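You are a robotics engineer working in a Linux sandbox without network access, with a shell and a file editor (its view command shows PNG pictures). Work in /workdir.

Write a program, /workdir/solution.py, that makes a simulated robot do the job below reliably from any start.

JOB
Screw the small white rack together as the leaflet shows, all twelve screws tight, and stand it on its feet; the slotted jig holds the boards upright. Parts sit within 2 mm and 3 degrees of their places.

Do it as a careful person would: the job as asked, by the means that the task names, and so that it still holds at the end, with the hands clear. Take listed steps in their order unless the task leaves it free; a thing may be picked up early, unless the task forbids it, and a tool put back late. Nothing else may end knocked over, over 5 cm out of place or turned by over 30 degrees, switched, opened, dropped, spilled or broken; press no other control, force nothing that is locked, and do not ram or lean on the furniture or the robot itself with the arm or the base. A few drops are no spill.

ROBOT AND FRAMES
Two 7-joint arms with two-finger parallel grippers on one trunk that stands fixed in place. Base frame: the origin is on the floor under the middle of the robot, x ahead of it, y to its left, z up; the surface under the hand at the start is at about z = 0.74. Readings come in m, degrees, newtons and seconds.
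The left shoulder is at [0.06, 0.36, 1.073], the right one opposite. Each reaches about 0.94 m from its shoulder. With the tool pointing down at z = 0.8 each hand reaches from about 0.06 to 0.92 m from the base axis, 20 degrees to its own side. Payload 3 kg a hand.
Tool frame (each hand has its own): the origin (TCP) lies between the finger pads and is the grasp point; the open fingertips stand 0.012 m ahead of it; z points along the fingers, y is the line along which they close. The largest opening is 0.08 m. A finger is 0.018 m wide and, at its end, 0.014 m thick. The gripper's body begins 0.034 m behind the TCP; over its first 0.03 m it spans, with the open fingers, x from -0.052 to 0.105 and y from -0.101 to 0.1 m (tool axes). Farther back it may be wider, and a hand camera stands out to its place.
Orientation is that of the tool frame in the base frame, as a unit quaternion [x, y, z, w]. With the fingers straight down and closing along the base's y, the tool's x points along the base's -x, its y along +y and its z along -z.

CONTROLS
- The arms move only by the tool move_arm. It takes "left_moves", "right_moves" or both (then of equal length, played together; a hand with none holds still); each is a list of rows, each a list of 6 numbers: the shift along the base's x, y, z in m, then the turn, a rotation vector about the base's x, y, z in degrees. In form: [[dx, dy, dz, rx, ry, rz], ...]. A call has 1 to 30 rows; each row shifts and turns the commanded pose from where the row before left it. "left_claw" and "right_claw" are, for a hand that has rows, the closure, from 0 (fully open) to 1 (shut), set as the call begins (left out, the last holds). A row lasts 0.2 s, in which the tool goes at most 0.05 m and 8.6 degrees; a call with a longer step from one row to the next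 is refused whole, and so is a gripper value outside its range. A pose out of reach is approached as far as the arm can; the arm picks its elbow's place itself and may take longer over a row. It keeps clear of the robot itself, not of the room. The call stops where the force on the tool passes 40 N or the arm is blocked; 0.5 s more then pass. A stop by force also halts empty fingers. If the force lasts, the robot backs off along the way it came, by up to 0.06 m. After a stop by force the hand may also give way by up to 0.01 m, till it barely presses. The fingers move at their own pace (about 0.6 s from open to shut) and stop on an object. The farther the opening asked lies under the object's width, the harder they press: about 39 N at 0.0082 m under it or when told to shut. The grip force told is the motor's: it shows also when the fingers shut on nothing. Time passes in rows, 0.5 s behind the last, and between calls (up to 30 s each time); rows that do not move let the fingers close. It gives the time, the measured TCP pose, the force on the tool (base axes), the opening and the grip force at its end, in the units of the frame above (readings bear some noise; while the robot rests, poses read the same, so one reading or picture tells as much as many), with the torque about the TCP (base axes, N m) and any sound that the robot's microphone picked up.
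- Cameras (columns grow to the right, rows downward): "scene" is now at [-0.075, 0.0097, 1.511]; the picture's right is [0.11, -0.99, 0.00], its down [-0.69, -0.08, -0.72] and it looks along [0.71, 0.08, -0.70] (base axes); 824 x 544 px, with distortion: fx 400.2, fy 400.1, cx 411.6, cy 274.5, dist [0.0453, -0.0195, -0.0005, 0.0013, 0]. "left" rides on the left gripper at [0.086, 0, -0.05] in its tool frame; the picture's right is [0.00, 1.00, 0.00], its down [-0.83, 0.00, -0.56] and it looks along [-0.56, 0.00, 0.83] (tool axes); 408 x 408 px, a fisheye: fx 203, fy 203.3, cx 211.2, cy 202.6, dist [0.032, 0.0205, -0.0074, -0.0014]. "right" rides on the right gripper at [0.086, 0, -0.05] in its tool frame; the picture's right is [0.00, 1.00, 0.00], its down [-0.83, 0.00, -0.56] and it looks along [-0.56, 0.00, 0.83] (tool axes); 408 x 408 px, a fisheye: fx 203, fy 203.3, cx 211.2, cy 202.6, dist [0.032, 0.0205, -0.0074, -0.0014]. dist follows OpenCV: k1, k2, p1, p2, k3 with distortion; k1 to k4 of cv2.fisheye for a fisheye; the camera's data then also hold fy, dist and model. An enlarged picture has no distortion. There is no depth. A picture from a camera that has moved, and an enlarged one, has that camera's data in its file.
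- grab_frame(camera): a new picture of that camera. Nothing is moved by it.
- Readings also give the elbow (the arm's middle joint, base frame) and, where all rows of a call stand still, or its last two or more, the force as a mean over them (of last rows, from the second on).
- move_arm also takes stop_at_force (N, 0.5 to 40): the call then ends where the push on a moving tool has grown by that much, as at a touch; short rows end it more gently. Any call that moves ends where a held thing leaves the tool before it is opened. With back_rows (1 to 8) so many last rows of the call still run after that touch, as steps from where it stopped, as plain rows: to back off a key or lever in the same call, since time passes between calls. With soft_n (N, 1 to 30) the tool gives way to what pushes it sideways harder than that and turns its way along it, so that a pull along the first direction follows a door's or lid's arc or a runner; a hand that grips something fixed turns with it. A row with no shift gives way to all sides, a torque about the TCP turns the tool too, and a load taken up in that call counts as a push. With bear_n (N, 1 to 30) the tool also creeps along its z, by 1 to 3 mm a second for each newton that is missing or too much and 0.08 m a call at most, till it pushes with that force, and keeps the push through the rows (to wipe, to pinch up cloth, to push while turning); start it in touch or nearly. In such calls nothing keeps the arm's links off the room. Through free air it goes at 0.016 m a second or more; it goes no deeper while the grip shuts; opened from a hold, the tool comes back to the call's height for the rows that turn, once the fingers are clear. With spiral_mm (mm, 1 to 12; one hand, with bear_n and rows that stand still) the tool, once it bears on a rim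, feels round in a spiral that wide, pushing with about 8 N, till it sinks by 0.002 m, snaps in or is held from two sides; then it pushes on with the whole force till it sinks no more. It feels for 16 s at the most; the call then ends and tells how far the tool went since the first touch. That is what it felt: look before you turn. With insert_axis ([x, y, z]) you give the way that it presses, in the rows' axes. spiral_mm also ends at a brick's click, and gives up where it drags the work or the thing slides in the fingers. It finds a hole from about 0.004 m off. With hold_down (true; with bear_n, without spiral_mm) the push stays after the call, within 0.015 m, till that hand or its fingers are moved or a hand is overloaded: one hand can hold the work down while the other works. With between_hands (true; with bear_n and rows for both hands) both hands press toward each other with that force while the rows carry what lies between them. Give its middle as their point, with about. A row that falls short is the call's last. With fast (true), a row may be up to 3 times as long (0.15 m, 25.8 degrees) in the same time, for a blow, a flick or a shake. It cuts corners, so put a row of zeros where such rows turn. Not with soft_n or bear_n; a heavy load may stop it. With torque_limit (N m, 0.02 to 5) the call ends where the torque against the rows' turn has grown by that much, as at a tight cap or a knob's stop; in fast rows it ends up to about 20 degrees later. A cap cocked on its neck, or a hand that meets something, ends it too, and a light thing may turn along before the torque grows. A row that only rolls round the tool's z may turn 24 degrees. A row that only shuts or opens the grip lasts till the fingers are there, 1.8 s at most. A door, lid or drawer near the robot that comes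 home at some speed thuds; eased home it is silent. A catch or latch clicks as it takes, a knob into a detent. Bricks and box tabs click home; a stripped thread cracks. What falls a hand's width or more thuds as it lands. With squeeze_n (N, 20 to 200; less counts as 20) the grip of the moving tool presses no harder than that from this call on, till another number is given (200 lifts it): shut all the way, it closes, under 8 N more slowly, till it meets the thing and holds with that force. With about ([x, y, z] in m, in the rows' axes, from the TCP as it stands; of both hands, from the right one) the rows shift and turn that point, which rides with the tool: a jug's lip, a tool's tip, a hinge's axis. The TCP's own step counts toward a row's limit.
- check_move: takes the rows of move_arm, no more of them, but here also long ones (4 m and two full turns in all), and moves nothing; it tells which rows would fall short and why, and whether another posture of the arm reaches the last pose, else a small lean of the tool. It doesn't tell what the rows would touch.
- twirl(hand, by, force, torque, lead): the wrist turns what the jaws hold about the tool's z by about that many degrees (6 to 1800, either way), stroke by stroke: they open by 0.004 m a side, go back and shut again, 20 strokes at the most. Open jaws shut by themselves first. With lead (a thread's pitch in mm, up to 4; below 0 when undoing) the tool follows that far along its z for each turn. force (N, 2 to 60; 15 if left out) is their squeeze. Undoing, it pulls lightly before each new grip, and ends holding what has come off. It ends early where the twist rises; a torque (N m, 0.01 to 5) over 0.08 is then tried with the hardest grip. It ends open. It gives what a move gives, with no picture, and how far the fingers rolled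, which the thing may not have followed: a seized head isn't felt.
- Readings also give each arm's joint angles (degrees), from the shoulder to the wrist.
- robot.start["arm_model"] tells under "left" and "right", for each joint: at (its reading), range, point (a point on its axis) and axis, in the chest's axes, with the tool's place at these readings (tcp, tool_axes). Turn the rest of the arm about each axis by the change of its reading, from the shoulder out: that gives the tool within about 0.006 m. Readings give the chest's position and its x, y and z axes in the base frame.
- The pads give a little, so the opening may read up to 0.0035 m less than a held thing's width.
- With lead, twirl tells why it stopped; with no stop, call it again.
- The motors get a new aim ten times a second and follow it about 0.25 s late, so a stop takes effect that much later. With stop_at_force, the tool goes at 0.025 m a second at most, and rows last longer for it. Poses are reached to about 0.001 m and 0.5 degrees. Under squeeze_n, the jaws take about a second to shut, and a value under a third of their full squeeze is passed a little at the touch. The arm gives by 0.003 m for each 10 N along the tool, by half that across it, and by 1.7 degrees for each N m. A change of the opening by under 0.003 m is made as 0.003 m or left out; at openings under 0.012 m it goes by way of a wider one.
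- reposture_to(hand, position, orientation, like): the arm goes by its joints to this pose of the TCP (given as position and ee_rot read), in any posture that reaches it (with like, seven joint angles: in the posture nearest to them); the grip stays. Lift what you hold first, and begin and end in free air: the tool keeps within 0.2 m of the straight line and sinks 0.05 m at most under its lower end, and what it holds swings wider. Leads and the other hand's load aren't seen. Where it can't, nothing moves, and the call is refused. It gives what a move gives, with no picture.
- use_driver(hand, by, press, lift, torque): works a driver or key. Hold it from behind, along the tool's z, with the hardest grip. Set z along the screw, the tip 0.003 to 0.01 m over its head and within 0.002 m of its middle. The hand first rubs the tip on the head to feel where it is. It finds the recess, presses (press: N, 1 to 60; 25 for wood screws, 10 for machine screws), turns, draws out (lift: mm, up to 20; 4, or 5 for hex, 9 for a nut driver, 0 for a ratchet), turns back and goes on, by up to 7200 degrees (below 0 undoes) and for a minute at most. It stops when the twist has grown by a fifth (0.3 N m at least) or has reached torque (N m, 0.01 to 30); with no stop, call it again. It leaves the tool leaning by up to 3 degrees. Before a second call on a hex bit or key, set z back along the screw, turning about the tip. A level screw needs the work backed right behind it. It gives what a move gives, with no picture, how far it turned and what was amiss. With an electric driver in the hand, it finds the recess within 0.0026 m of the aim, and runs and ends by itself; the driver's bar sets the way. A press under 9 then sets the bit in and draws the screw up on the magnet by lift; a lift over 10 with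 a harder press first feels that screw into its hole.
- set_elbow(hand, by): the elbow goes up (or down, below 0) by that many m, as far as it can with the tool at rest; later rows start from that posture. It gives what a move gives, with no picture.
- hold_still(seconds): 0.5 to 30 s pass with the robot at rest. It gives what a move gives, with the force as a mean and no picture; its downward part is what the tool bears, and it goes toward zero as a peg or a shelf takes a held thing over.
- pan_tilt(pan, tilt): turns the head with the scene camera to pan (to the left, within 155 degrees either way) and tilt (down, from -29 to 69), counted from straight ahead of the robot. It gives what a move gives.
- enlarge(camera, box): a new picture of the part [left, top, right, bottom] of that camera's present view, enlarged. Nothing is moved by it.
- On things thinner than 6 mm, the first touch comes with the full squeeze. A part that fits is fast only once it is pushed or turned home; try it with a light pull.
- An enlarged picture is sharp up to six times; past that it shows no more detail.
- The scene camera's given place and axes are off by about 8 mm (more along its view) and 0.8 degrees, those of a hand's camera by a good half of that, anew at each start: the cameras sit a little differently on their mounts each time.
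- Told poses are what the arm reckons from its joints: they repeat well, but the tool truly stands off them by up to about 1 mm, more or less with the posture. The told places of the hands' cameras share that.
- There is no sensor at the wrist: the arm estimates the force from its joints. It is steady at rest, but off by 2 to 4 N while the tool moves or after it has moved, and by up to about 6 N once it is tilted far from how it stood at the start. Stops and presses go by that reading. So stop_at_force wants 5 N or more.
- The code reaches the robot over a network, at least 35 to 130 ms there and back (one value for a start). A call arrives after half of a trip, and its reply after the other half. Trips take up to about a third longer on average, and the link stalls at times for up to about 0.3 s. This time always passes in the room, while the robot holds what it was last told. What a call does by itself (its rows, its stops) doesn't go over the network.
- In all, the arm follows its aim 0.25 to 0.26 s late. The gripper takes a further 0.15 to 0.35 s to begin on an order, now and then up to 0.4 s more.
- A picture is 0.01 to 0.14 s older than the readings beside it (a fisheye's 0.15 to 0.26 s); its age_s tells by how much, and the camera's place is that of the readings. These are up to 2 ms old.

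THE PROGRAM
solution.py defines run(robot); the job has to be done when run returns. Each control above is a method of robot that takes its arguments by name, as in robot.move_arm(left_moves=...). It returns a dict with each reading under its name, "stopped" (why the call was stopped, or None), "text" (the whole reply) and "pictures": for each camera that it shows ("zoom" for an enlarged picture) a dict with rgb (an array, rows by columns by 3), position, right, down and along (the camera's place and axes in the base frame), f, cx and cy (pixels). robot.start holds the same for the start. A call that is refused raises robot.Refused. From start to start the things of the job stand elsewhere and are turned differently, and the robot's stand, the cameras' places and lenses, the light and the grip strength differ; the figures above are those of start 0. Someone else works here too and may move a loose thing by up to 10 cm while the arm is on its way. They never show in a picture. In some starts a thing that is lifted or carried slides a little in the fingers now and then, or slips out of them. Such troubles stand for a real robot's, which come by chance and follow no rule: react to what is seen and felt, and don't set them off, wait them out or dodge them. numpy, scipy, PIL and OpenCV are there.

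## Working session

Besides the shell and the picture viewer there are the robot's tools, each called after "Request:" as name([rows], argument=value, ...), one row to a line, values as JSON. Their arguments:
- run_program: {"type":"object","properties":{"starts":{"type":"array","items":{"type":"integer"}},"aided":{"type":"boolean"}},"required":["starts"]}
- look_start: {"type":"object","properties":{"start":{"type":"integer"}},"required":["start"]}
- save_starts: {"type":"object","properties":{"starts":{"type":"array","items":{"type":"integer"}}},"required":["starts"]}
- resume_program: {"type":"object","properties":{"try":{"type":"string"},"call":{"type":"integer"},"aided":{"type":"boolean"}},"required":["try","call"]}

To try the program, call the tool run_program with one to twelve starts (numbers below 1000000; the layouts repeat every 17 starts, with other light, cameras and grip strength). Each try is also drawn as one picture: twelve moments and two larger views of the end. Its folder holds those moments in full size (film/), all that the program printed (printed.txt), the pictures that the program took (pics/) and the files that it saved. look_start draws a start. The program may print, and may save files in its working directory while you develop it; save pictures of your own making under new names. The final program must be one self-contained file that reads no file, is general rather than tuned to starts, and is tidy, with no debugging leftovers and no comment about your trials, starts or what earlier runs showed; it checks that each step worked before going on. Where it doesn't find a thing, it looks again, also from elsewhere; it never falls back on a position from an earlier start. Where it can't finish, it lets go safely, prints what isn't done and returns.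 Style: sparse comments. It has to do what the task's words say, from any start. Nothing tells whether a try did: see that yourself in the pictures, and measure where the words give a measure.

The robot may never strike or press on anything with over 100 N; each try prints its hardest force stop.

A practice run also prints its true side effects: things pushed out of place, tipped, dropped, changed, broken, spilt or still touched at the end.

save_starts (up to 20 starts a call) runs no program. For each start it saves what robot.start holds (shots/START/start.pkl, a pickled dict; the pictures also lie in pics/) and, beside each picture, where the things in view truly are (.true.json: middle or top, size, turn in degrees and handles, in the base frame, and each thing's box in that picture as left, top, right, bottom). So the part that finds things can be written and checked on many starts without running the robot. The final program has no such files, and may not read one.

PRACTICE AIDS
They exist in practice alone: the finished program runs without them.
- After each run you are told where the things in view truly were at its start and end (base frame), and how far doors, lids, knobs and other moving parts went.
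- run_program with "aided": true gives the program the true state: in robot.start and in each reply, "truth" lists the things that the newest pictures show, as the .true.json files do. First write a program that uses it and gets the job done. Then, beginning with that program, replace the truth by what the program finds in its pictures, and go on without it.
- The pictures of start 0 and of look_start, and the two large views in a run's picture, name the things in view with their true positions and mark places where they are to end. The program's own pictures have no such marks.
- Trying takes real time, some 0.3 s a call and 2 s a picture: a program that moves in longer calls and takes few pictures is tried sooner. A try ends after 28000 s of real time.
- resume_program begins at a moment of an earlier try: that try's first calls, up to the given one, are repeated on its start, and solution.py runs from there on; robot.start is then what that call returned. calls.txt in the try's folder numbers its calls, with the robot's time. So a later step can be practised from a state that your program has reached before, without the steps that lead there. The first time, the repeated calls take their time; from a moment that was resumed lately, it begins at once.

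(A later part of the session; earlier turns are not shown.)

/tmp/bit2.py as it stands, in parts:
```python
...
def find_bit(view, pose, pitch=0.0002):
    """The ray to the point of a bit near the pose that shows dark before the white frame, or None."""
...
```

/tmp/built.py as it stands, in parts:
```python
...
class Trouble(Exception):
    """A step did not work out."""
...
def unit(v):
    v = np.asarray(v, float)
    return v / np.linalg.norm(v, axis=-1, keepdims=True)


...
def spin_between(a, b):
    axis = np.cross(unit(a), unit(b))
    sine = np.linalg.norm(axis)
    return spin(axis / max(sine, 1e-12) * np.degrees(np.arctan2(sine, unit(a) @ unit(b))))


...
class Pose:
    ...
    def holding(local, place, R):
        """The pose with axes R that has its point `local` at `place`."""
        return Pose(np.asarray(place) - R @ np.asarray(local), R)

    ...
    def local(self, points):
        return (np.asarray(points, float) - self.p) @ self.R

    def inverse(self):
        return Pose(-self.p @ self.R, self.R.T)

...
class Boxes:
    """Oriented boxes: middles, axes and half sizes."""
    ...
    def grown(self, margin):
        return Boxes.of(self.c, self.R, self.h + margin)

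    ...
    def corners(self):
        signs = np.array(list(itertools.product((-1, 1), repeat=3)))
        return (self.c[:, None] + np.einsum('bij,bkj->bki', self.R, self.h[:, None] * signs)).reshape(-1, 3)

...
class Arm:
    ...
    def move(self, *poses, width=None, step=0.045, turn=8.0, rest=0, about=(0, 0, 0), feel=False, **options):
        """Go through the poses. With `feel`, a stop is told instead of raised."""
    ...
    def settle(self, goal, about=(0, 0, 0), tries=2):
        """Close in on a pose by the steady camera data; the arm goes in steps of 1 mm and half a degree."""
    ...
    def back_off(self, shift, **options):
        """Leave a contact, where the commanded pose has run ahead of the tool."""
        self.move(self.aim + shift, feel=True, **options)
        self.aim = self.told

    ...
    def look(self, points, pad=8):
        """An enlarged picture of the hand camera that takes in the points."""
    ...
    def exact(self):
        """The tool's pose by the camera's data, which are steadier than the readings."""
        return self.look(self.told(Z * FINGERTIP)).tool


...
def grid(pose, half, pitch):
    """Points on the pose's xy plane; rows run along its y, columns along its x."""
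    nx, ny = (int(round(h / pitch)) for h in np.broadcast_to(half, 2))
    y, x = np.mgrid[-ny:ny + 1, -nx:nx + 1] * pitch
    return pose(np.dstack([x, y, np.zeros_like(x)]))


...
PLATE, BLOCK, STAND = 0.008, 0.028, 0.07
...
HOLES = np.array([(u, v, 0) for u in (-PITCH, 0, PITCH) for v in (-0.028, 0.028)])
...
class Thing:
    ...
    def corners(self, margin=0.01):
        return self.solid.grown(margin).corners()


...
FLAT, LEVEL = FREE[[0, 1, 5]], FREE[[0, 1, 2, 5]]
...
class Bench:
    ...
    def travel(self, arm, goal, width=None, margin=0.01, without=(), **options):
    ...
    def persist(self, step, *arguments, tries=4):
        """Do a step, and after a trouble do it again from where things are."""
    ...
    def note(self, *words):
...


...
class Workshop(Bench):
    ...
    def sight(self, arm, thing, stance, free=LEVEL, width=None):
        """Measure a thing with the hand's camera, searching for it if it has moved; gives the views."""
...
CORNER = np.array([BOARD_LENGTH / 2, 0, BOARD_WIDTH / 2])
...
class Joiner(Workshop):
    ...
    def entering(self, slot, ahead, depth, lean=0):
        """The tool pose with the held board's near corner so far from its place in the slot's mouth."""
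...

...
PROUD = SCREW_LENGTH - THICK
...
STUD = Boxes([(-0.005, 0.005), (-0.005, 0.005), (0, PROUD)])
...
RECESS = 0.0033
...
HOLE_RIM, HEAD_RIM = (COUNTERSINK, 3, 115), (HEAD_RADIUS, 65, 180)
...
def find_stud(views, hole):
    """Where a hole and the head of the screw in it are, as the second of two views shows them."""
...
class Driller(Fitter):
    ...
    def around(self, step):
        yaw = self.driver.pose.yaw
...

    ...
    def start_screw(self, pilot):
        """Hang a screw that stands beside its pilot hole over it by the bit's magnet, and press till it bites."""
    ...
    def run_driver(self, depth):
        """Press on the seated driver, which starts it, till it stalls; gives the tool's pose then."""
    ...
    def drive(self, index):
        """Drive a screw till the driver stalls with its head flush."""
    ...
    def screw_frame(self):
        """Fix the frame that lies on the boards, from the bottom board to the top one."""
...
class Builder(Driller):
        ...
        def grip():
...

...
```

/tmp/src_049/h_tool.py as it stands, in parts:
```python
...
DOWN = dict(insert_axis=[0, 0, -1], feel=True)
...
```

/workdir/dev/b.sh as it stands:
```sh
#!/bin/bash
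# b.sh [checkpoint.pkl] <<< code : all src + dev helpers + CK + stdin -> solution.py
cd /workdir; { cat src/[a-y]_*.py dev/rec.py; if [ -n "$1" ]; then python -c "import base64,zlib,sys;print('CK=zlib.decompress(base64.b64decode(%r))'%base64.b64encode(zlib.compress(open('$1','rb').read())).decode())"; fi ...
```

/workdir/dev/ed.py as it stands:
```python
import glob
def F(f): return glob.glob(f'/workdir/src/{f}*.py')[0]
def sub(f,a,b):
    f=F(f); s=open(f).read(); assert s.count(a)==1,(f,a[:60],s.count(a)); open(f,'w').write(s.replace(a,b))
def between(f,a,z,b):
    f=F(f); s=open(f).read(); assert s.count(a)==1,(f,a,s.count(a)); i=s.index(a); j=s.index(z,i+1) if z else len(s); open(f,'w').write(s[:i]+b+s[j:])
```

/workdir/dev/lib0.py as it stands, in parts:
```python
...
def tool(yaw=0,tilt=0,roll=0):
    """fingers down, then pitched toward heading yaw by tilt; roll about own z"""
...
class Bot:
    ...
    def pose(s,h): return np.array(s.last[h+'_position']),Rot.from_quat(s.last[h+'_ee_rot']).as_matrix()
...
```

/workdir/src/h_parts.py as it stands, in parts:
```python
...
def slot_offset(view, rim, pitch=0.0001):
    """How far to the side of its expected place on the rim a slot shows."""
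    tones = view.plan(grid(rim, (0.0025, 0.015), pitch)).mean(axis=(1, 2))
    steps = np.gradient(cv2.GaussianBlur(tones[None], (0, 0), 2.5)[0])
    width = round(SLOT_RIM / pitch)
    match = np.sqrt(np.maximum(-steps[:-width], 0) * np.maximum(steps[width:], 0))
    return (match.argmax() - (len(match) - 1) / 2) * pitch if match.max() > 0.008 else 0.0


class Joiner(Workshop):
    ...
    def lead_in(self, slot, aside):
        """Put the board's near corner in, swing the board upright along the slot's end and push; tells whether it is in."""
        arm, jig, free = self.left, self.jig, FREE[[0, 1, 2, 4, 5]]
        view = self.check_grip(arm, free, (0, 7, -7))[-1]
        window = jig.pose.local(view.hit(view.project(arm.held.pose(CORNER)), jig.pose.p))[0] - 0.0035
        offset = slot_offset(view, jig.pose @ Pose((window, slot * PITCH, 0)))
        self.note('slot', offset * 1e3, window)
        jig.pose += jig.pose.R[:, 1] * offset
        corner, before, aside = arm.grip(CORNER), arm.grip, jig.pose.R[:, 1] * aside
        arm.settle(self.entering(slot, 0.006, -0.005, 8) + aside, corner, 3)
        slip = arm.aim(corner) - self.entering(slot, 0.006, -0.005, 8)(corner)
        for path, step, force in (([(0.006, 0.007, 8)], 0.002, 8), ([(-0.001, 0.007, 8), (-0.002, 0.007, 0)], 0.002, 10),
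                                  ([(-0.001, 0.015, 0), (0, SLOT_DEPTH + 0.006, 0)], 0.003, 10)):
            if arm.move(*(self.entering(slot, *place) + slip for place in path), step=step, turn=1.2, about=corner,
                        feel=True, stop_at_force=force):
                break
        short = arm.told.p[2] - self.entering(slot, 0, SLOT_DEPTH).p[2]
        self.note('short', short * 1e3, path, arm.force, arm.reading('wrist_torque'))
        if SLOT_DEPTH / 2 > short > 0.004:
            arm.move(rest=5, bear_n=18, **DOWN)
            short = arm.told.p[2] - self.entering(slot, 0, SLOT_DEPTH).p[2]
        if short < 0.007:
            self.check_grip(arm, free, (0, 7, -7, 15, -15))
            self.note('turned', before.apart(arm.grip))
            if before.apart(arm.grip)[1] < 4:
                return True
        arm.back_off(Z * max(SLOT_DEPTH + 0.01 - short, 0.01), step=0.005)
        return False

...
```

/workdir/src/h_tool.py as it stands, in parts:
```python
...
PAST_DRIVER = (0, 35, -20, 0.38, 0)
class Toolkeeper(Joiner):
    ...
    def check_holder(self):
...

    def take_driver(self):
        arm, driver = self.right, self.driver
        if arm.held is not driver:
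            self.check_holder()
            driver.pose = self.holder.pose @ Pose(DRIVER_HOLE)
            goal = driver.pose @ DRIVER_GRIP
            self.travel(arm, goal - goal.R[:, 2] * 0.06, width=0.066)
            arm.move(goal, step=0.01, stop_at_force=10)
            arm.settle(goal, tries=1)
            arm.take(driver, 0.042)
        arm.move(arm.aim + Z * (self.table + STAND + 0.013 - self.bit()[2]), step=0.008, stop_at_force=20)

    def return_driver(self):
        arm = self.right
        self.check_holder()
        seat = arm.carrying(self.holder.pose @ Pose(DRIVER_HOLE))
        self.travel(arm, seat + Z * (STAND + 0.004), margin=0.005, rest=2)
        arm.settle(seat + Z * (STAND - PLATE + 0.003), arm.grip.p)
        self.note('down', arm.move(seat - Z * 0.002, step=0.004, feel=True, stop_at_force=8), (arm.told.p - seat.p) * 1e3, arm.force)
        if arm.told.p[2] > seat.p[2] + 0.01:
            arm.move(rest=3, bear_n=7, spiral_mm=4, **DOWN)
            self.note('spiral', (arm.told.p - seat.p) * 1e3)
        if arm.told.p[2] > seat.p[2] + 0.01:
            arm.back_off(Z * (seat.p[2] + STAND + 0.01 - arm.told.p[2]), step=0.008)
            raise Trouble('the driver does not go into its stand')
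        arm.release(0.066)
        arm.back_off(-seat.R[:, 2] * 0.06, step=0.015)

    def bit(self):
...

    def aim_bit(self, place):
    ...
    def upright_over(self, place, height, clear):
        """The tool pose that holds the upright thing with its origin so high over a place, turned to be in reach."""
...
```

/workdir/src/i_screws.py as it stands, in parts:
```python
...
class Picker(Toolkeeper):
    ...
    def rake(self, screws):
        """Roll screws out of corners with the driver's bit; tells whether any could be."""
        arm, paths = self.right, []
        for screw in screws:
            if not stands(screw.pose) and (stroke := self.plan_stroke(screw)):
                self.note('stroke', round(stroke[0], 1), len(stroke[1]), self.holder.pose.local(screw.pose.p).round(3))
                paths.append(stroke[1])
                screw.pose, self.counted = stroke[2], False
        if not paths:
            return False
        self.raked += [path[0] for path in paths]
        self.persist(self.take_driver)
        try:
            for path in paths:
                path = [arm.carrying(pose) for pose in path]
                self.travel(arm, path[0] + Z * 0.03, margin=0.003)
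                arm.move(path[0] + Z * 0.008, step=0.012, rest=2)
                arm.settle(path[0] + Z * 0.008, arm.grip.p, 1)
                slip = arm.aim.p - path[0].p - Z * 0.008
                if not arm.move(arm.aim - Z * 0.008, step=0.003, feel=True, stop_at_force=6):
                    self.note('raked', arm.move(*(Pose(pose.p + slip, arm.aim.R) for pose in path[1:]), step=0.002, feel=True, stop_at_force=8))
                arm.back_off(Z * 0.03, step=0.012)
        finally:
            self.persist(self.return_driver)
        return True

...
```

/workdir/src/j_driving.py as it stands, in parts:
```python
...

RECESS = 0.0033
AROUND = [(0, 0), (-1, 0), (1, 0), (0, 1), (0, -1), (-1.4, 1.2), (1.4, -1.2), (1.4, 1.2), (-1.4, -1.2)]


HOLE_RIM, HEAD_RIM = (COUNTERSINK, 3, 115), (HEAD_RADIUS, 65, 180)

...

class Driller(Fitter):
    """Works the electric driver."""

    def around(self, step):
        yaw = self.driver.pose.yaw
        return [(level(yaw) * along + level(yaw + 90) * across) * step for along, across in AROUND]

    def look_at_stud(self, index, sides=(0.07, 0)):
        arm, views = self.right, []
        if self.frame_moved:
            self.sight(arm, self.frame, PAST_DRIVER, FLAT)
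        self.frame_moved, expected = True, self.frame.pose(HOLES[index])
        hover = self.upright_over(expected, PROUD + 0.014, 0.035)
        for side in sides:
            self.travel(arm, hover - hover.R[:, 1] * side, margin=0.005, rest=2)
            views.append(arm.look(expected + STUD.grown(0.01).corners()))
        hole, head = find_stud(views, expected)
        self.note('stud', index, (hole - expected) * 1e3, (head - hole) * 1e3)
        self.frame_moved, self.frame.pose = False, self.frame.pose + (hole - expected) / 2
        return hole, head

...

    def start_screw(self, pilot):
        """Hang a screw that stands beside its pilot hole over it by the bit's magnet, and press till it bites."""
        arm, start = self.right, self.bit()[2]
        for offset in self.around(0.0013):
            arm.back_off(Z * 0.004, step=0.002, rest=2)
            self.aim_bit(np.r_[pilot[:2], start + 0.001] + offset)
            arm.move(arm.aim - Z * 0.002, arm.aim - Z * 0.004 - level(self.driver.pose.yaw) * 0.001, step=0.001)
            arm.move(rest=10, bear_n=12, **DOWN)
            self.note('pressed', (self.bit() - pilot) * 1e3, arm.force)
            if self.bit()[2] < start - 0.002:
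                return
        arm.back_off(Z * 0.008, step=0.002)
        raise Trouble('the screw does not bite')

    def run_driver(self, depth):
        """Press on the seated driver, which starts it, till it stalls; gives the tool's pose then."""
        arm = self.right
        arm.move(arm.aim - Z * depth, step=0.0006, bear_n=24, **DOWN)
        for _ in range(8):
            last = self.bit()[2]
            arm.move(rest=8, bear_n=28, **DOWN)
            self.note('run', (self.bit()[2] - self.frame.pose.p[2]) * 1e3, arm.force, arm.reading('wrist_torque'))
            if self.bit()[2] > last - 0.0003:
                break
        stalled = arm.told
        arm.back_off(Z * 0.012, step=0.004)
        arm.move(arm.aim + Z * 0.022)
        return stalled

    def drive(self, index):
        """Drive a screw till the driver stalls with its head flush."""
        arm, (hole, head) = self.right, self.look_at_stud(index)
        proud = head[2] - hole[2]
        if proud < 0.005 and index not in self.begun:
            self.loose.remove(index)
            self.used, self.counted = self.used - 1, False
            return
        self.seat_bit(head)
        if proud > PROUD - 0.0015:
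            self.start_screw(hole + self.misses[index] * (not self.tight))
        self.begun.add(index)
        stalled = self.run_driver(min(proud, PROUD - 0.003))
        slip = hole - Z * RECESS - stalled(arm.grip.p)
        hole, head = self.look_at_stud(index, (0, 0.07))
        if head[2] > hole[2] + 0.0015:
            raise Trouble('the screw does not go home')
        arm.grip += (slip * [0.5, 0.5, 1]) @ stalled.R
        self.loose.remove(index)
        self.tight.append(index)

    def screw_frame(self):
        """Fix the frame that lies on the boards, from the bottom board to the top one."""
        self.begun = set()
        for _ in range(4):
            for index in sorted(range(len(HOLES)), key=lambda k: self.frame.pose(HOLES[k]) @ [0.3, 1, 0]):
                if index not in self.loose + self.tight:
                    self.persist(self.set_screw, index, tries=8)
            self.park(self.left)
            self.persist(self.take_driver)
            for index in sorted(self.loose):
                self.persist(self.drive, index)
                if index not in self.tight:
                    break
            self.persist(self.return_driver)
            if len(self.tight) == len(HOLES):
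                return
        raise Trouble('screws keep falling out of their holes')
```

View /tmp/a.png

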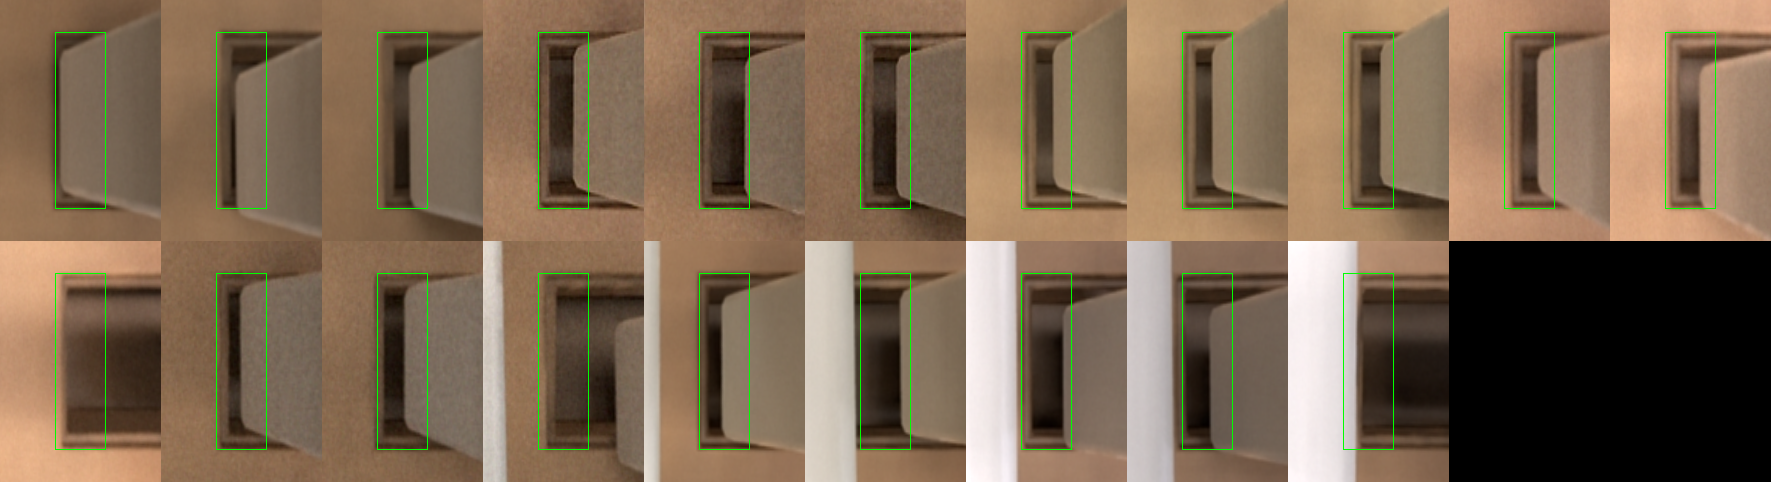

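```bash
cd /workdir; cat > /tmp/ed3.py <<'EOF'
exec(open('/workdir/dev/ed.py').read())
sub('h_p',"if match.max() > 0.008 else","if match.max() > 0.015 else")
sub('h_p','''        corner, before, aside = arm.grip(CORNER), arm.grip, jig.pose.R[:, 1] * aside
        arm.settle(self.entering(slot, 0.006, -0.005, 8) + aside, corner, 3)
        slip = arm.aim(corner) - self.entering(slot, 0.006, -0.005, 8)(corner)
''','''        corner, before, start = arm.grip(CORNER), arm.grip, self.entering(slot, 0.006, -0.005, 8)
        arm.settle(start + jig.pose.R[:, 1] * aside, corner, 3)
        trim = start.inverse() @ arm.aim
''')
sub('h_p',"self.entering(slot, *place) + slip for","self.entering(slot, *place) @ trim for")
sub('j_d','''RECESS = 0.0033
AROUND = [(0, 0), (-1, 0), (1, 0), (0, 1), (0, -1), (-1.4, 1.2), (1.4, -1.2), (1.4, 1.2), (-1.4, -1.2)]


HOLE_RIM''','''RECESS, BIT_RADIUS = 0.003, 0.0029
AROUND = [(0, 0), (-1, 0), (1, 0), (0, 1), (0, -1), (-1.4, 1.2), (1.4, -1.2), (1.4, 1.2), (-1.4, -1.2)]
HOLE_RIM''')
sub('j_d','''class Driller(Fitter):
''','''def find_bit(view, pose, pitch=0.0002):
    """A point on the ray to the tip of a bit near the pose, which shows dark before the white frame."""
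    side = unit(np.cross(Z, pose.local(view.pose.p)))
    points = grid(pose @ Pose(R=np.c_[side, Z, np.cross(side, Z)]), (0.011, 0.024), pitch)
    plan = cv2.GaussianBlur(view.plan(points)[..., 2], (0, 0), 1)
    y, x = np.mgrid[-15:33, -25:26] * pitch
    outside = abs(x) - np.minimum(0.0003 + 0.42 * y, BIT_RADIUS)
    score = 1.0
    for sign in (-1, 1):
        light, dark = ((sign * x >= 0) & (abs(outside - band) < 0.0006) for band in (0.0006, -0.0006))
        dark &= y > 0
        score *= np.maximum(cv2.matchTemplate(plan, np.float32(light / light.sum() - dark / dark.sum()), cv2.TM_CCORR), 0)
    _, contrast, _, (column, row) = cv2.minMaxLoc(score)
    if contrast < 0.2 ** 2:
        raise Trouble('the tip of the bit does not show')
    return points[row + 15, column + 25]


class Driller(Fitter):
''')
between('j_d','    def look_at_stud(','    def start_screw(','''    def gauge_bit(self, rung):
        """Measure where the bit's tip is in the hand: by a picture of it before a rung, and by a touch on that."""
        arm = self.right
        hover = self.upright_over(rung, PROUD + 0.014, 0.035)
        tip, ray = hover(arm.grip.p), hover.R @ (arm.grip.p - arm.mount.p)
        self.travel(arm, hover + (rung - tip + ray * (tip - rung)[2] / ray[2]), margin=0.005, rest=2)
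        view = arm.look(self.driver.pose(Boxes([(-0.012, 0.012), (-0.012, 0.012), (-0.005, 0.015)]).corners()))
        ray = view.tool.local(find_bit(view, view.tool @ arm.grip)) - arm.mount.p

        def place_tip(longer):
            axis = arm.grip.R[:, 2]
            tip = arm.mount.p + ray * ((arm.grip.p - arm.mount.p) @ axis - longer) / (ray @ axis)
            self.note('bit', arm.grip.local(tip) * 1e3)
            arm.grip = Pose(tip, spin_between(arm.grip.p, tip) @ arm.grip.R)

        place_tip(0)
        above = Pose.holding(arm.grip.p, rung + Z * 0.008, arm.aim.R)
        if not (arm.move(above + Z * 0.012, above, step=0.005, feel=True, stop_at_force=6)
                or arm.move(above - Z * 0.02, step=0.0015, feel=True, stop_at_force=5)):
            raise Trouble('the frame is not felt under the bit')
        longer = arm.exact()(arm.grip.p)[2] - rung[2]
        arm.back_off(Z * (PROUD + 0.014), step=0.015)
        if abs(longer) > 0.012:
            raise Trouble('the frame is not felt under the bit')
        place_tip(longer)

    def look_at_stud(self, index, sides=(0.07, 0)):
        arm, views, expected = self.right, [], self.frame.pose(HOLES[index])
        hover = self.upright_over(expected, PROUD + 0.014, 0.035)
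        for side in sides:
            self.travel(arm, hover - hover.R[:, 1] * side, margin=0.005, rest=2)
            views.append(arm.look(expected + STUD.grown(0.01).corners()))
        hole, head = find_stud(views, expected)
        self.note('stud', index, (hole - expected) * 1e3, (head - hole) * 1e3)
        self.frame.pose += (hole - expected) / 2
        return hole, head

    def seat_bit(self, head):
        arm = self.right
        for offset in self.around(0.0012)[:5]:
            arm.move(arm.aim + (head + offset + Z * 0.003 - self.bit()), step=0.008, rest=2)
            self.aim_bit(head + offset + Z * 0.003)
            arm.move(arm.aim - Z * 0.006, step=0.002, rest=5, bear_n=5, **DOWN)
            depth = head[2] - self.bit()[2]
            self.note('seat', (self.bit() - head) * 1e3, arm.force)
            if RECESS / 2 < depth < RECESS + 0.003:
                return
            arm.back_off(Z * (depth + 0.003), step=0.003)
            if depth > RECESS:
                break
        arm.move(arm.aim + Z * 0.012)
        raise Trouble('the bit does not find the recess')

''')
between('j_d','    def drive(self','    def screw_frame(','''    def drive(self, index):
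        """Drive a screw till the driver stalls with its head flush."""
        self.take_driver()
        if self.frame_moved:
            self.sight(self.right, self.frame, PAST_DRIVER, FLAT)
        self.frame_moved = True
        self.gauge_bit(self.frame.pose(HOLES[index] * X))
        hole, head = self.look_at_stud(index)
        self.frame_moved, proud = False, head[2] - hole[2]
        if proud < 0.005 and index not in self.begun:
            self.loose.remove(index)
            self.used, self.counted = self.used - 1, False
            return
        self.seat_bit(head)
        if proud > PROUD - 0.0015:
            self.start_screw(hole + self.misses[index] * (not self.tight))
        self.begun.add(index)
        sunk = hole[2] - self.run_driver(min(proud, PROUD - 0.003))
        self.frame_moved = True
        hole, head = self.look_at_stud(index, (0, 0.07))
        self.frame_moved = False
        if sunk < RECESS - 0.0015 or head[2] > hole[2] + 0.0022:
            raise Trouble('the screw does not go home')
        self.loose.remove(index)
        self.tight.append(index)

''')
sub('j_d','''till it stalls; gives the tool's pose then."""''','''till it stalls; gives the height of its tip then."""''')
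sub('j_d',"        stalled = arm.told\n","        stalled = self.bit()[2]\n")
sub('j_d','''            self.persist(self.take_driver)
            for index in sorted(self.loose):
                self.persist(self.drive, index)
''','''            for index in sorted(self.loose):
                self.persist(self.drive, index, tries=6)
''')
sub('h_t','''        arm.move(arm.aim + Z * (self.table + STAND + 0.013 - self.bit()[2]), step=0.008, stop_at_force=20)
''','''        if (rise := self.table + STAND + 0.013 - self.bit()[2]) > 0.002:
            arm.move(arm.aim + Z * rise, step=0.008, stop_at_force=20)
''')
sub('h_t','''        arm = self.right
        self.check_holder()
        seat =''','''        arm = self.right
        self.take_driver()
        self.check_holder()
        seat =''')
EOF
python /tmp/ed3.py; cat src/h_tool.py | sed -n 1,50p; grep -h -A1 " down .*stopped\| down None" runs/049_start*/notes.txt | grep -E "down|spiral" | sed 's/stopped.*\[\( *-\?[0-9]\)/[\1/' | cut -c1-150 | head -30
```

```text
# ---------------------------------------------------------------- the electric driver

DRIVER_GRIP = Pose((0, 0, 0.198), attitude(0, 35))
PAST_DRIVER = (0, 35, -20, 0.38, 0)


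class Toolkeeper(Joiner):
    """Takes the electric driver, aims it and puts it back."""

    def check_holder(self):
        self.sight(self.right, self.holder, PAST_DRIVER, FLAT)
        self.hand_driver.pose = self.holder.pose

    def take_driver(self):
        arm, driver = self.right, self.driver
        if arm.held is not driver:
            self.check_holder()
            driver.pose = self.holder.pose @ Pose(DRIVER_HOLE)
            goal = driver.pose @ DRIVER_GRIP
            self.travel(arm, goal - goal.R[:, 2] * 0.06, width=0.066)
            arm.move(goal, step=0.01, stop_at_force=10)
            arm.settle(goal, tries=1)
            arm.take(driver, 0.042)
        if (rise := self.table + STAND + 0.013 - self.bit()[2]) > 0.002:
            arm.move(arm.aim + Z * rise, step=0.008, stop_at_force=20)

    def return_driver(self):
        arm = self.right
        self.take_driver()
        self.check_holder()
        seat = arm.carrying(self.holder.pose @ Pose(DRIVER_HOLE))
        self.travel(arm, seat + Z * (STAND + 0.004), margin=0.005, rest=2)
        arm.settle(seat + Z * (STAND - PLATE + 0.003), arm.grip.p)
        self.note('down', arm.move(seat - Z * 0.002, step=0.004, feel=True, stop_at_force=8), (arm.told.p - seat.p) * 1e3, arm.force)
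        if arm.told.p[2] > seat.p[2] + 0.01:
            arm.move(rest=3, bear_n=7, spiral_mm=4, **DOWN)
            self.note('spiral', (arm.told.p - seat.p) * 1e3)
        if arm.told.p[2] > seat.p[2] + 0.01:
            arm.back_off(Z * (seat.p[2] + STAND + 0.01 - arm.told.p[2]), step=0.008)
            raise Trouble('the driver does not go into its stand')
        arm.release(0.066)
        arm.back_off(-seat.R[:, 2] * 0.06, step=0.015)

    def bit(self):
        return self.right.told(self.right.grip.p)

    def aim_bit(self, place):
        arm = self.right
 405.7 #284 down [ 0.9 -0.3 -2.1]
 965.6 #698 down None [ 1.4407 -0.442  -0.4472] [ 0.8  0.3 -1.2]
1011.2 #720 down None [ 0.5235 -1.0021  0.6694] [2.7 1.7 1.6]
 379.5 #245 down None [-0.5335  0.0425  0.1627] [0.1 0.8 2.3]
 534.1 #318 down None [-1.283  -0.447   0.5426] [ 1.   0.  -2.5]
 612.6 #361 down [-0.3  1.5 -2.5]
 690.1 #403 down [ 0.1  0.  -1. ]
 787.2 #459 down None [-0.4044  0.186   0.6914] [0.5 1.1 0.8]
 865.1 #500 down [ 0.8  0.7 -2.2]
 944.8 #542 down None [ 0.1005 -0.5173  0.3978] [ 1.   1.2 -1.6]
1020.5 #583 down None [-0.3432  0.3088 -0.0243] [-0.2  0.5 -2.7]
1159.5 #672 down None [0.1139 1.3049 0.6039] [ 0.  -2.3  3.9]
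 334.4 #233 down [-2.4  1.2  0.5]
 503.5 #334 down [-1.5  2.4  0.3]
 604.2 #404 down None [0.2387 0.353  0.4061] [-0.6 -1.8  2.9]
1271.9 #947 down None [-1.1634 -0.9766  0.1847] [-1.7  3.8  4.4]
1317.0 #968 down None [0.7479 1.0861 0.3584] [ 7.2 -3.4  1.2]
1853.5 #1361 down [-3.4  3.3 -2.7]
1874.2 #1362 spiral [0.45   1.152  0.5581]
1905.7 #1380 down None [ 0.3968 -0.9721 -0.0277] [ 4.4 -6.3 -1.7]
 480.9 #328 down None [0.4744 0.8165 0.3824] [1.4 0.9 0.9]
1166.0 #861 down [-0.1  1.2 -3.3]
1171.2 #862 spiral [-1.7259 -0.3478 23.3153]
1184.0 #872 down [ 0.8  0.7 -2.4]
1190.4 #873 spiral [-4.7808 -0.4119 -0.7454]
1237.9 #896 down None [ 1.5402 -1.0829 -0.0386] [-2.7 -2.1 -1.8]
 477.6 #311 down None [ 0.1486 -0.3637  0.2131] [-2.5 -0.8  2.8]
 368.0 #252 down None [0.7852 1.2611 0.3929] [-0.3  2.1  4.9]
 962.7 #694 down None [ 0.861  -0.8475  0.9583] [-0.9  2.3  1.5]
1008.8 #715 down None [0.2696 1.1614 0.0941] [3.  0.4 2.7]
```

```bash
cd /workdir && wc -l src/*.py && cat dev/full.sh && dev/full.sh && python -c "import ast;ast.parse(open('solution.py').read());print('ok')" && python -m pyflakes solution.py 2>/dev/null | head -30
```

```text
   203 src/a_geometry.py
   251 src/b_arm.py
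    56 src/c_view.py
   125 src/d_shapes.py
   195 src/e_find.py
   111 src/e_screws.py
   221 src/f_bench.py
   166 src/g_stock.py
   223 src/h_parts.py
    62 src/h_tool.py
   482 src/i_screws.py
   183 src/j_driving.py
   149 src/k_rack.py
  2427 total
#!/bin/bash
# full.sh [ck first-step [last-step]] : dev build that runs the steps with checkpoints
cd /workdir
dev/b.sh $1 <<EOT
def run(robot):
    j=restore(robot,CK) if 'CK' in globals() else fresh(robot,Builder)
    def go():
        steps=j.steps()
        for k in range(${2:-0},${3:-14}):
            name,step,tries=steps[k]; j.robot.tag=f's{k}'; j.note('STEP',k,name,'cpu',round(time.process_time()),'wall',time.strftime('%H:%M:%S'))
            j.persist(step,tries=tries)
            checkpoint(j,k+1)
        print('DONE')
    guarded(j,go)
EOT
ok
```

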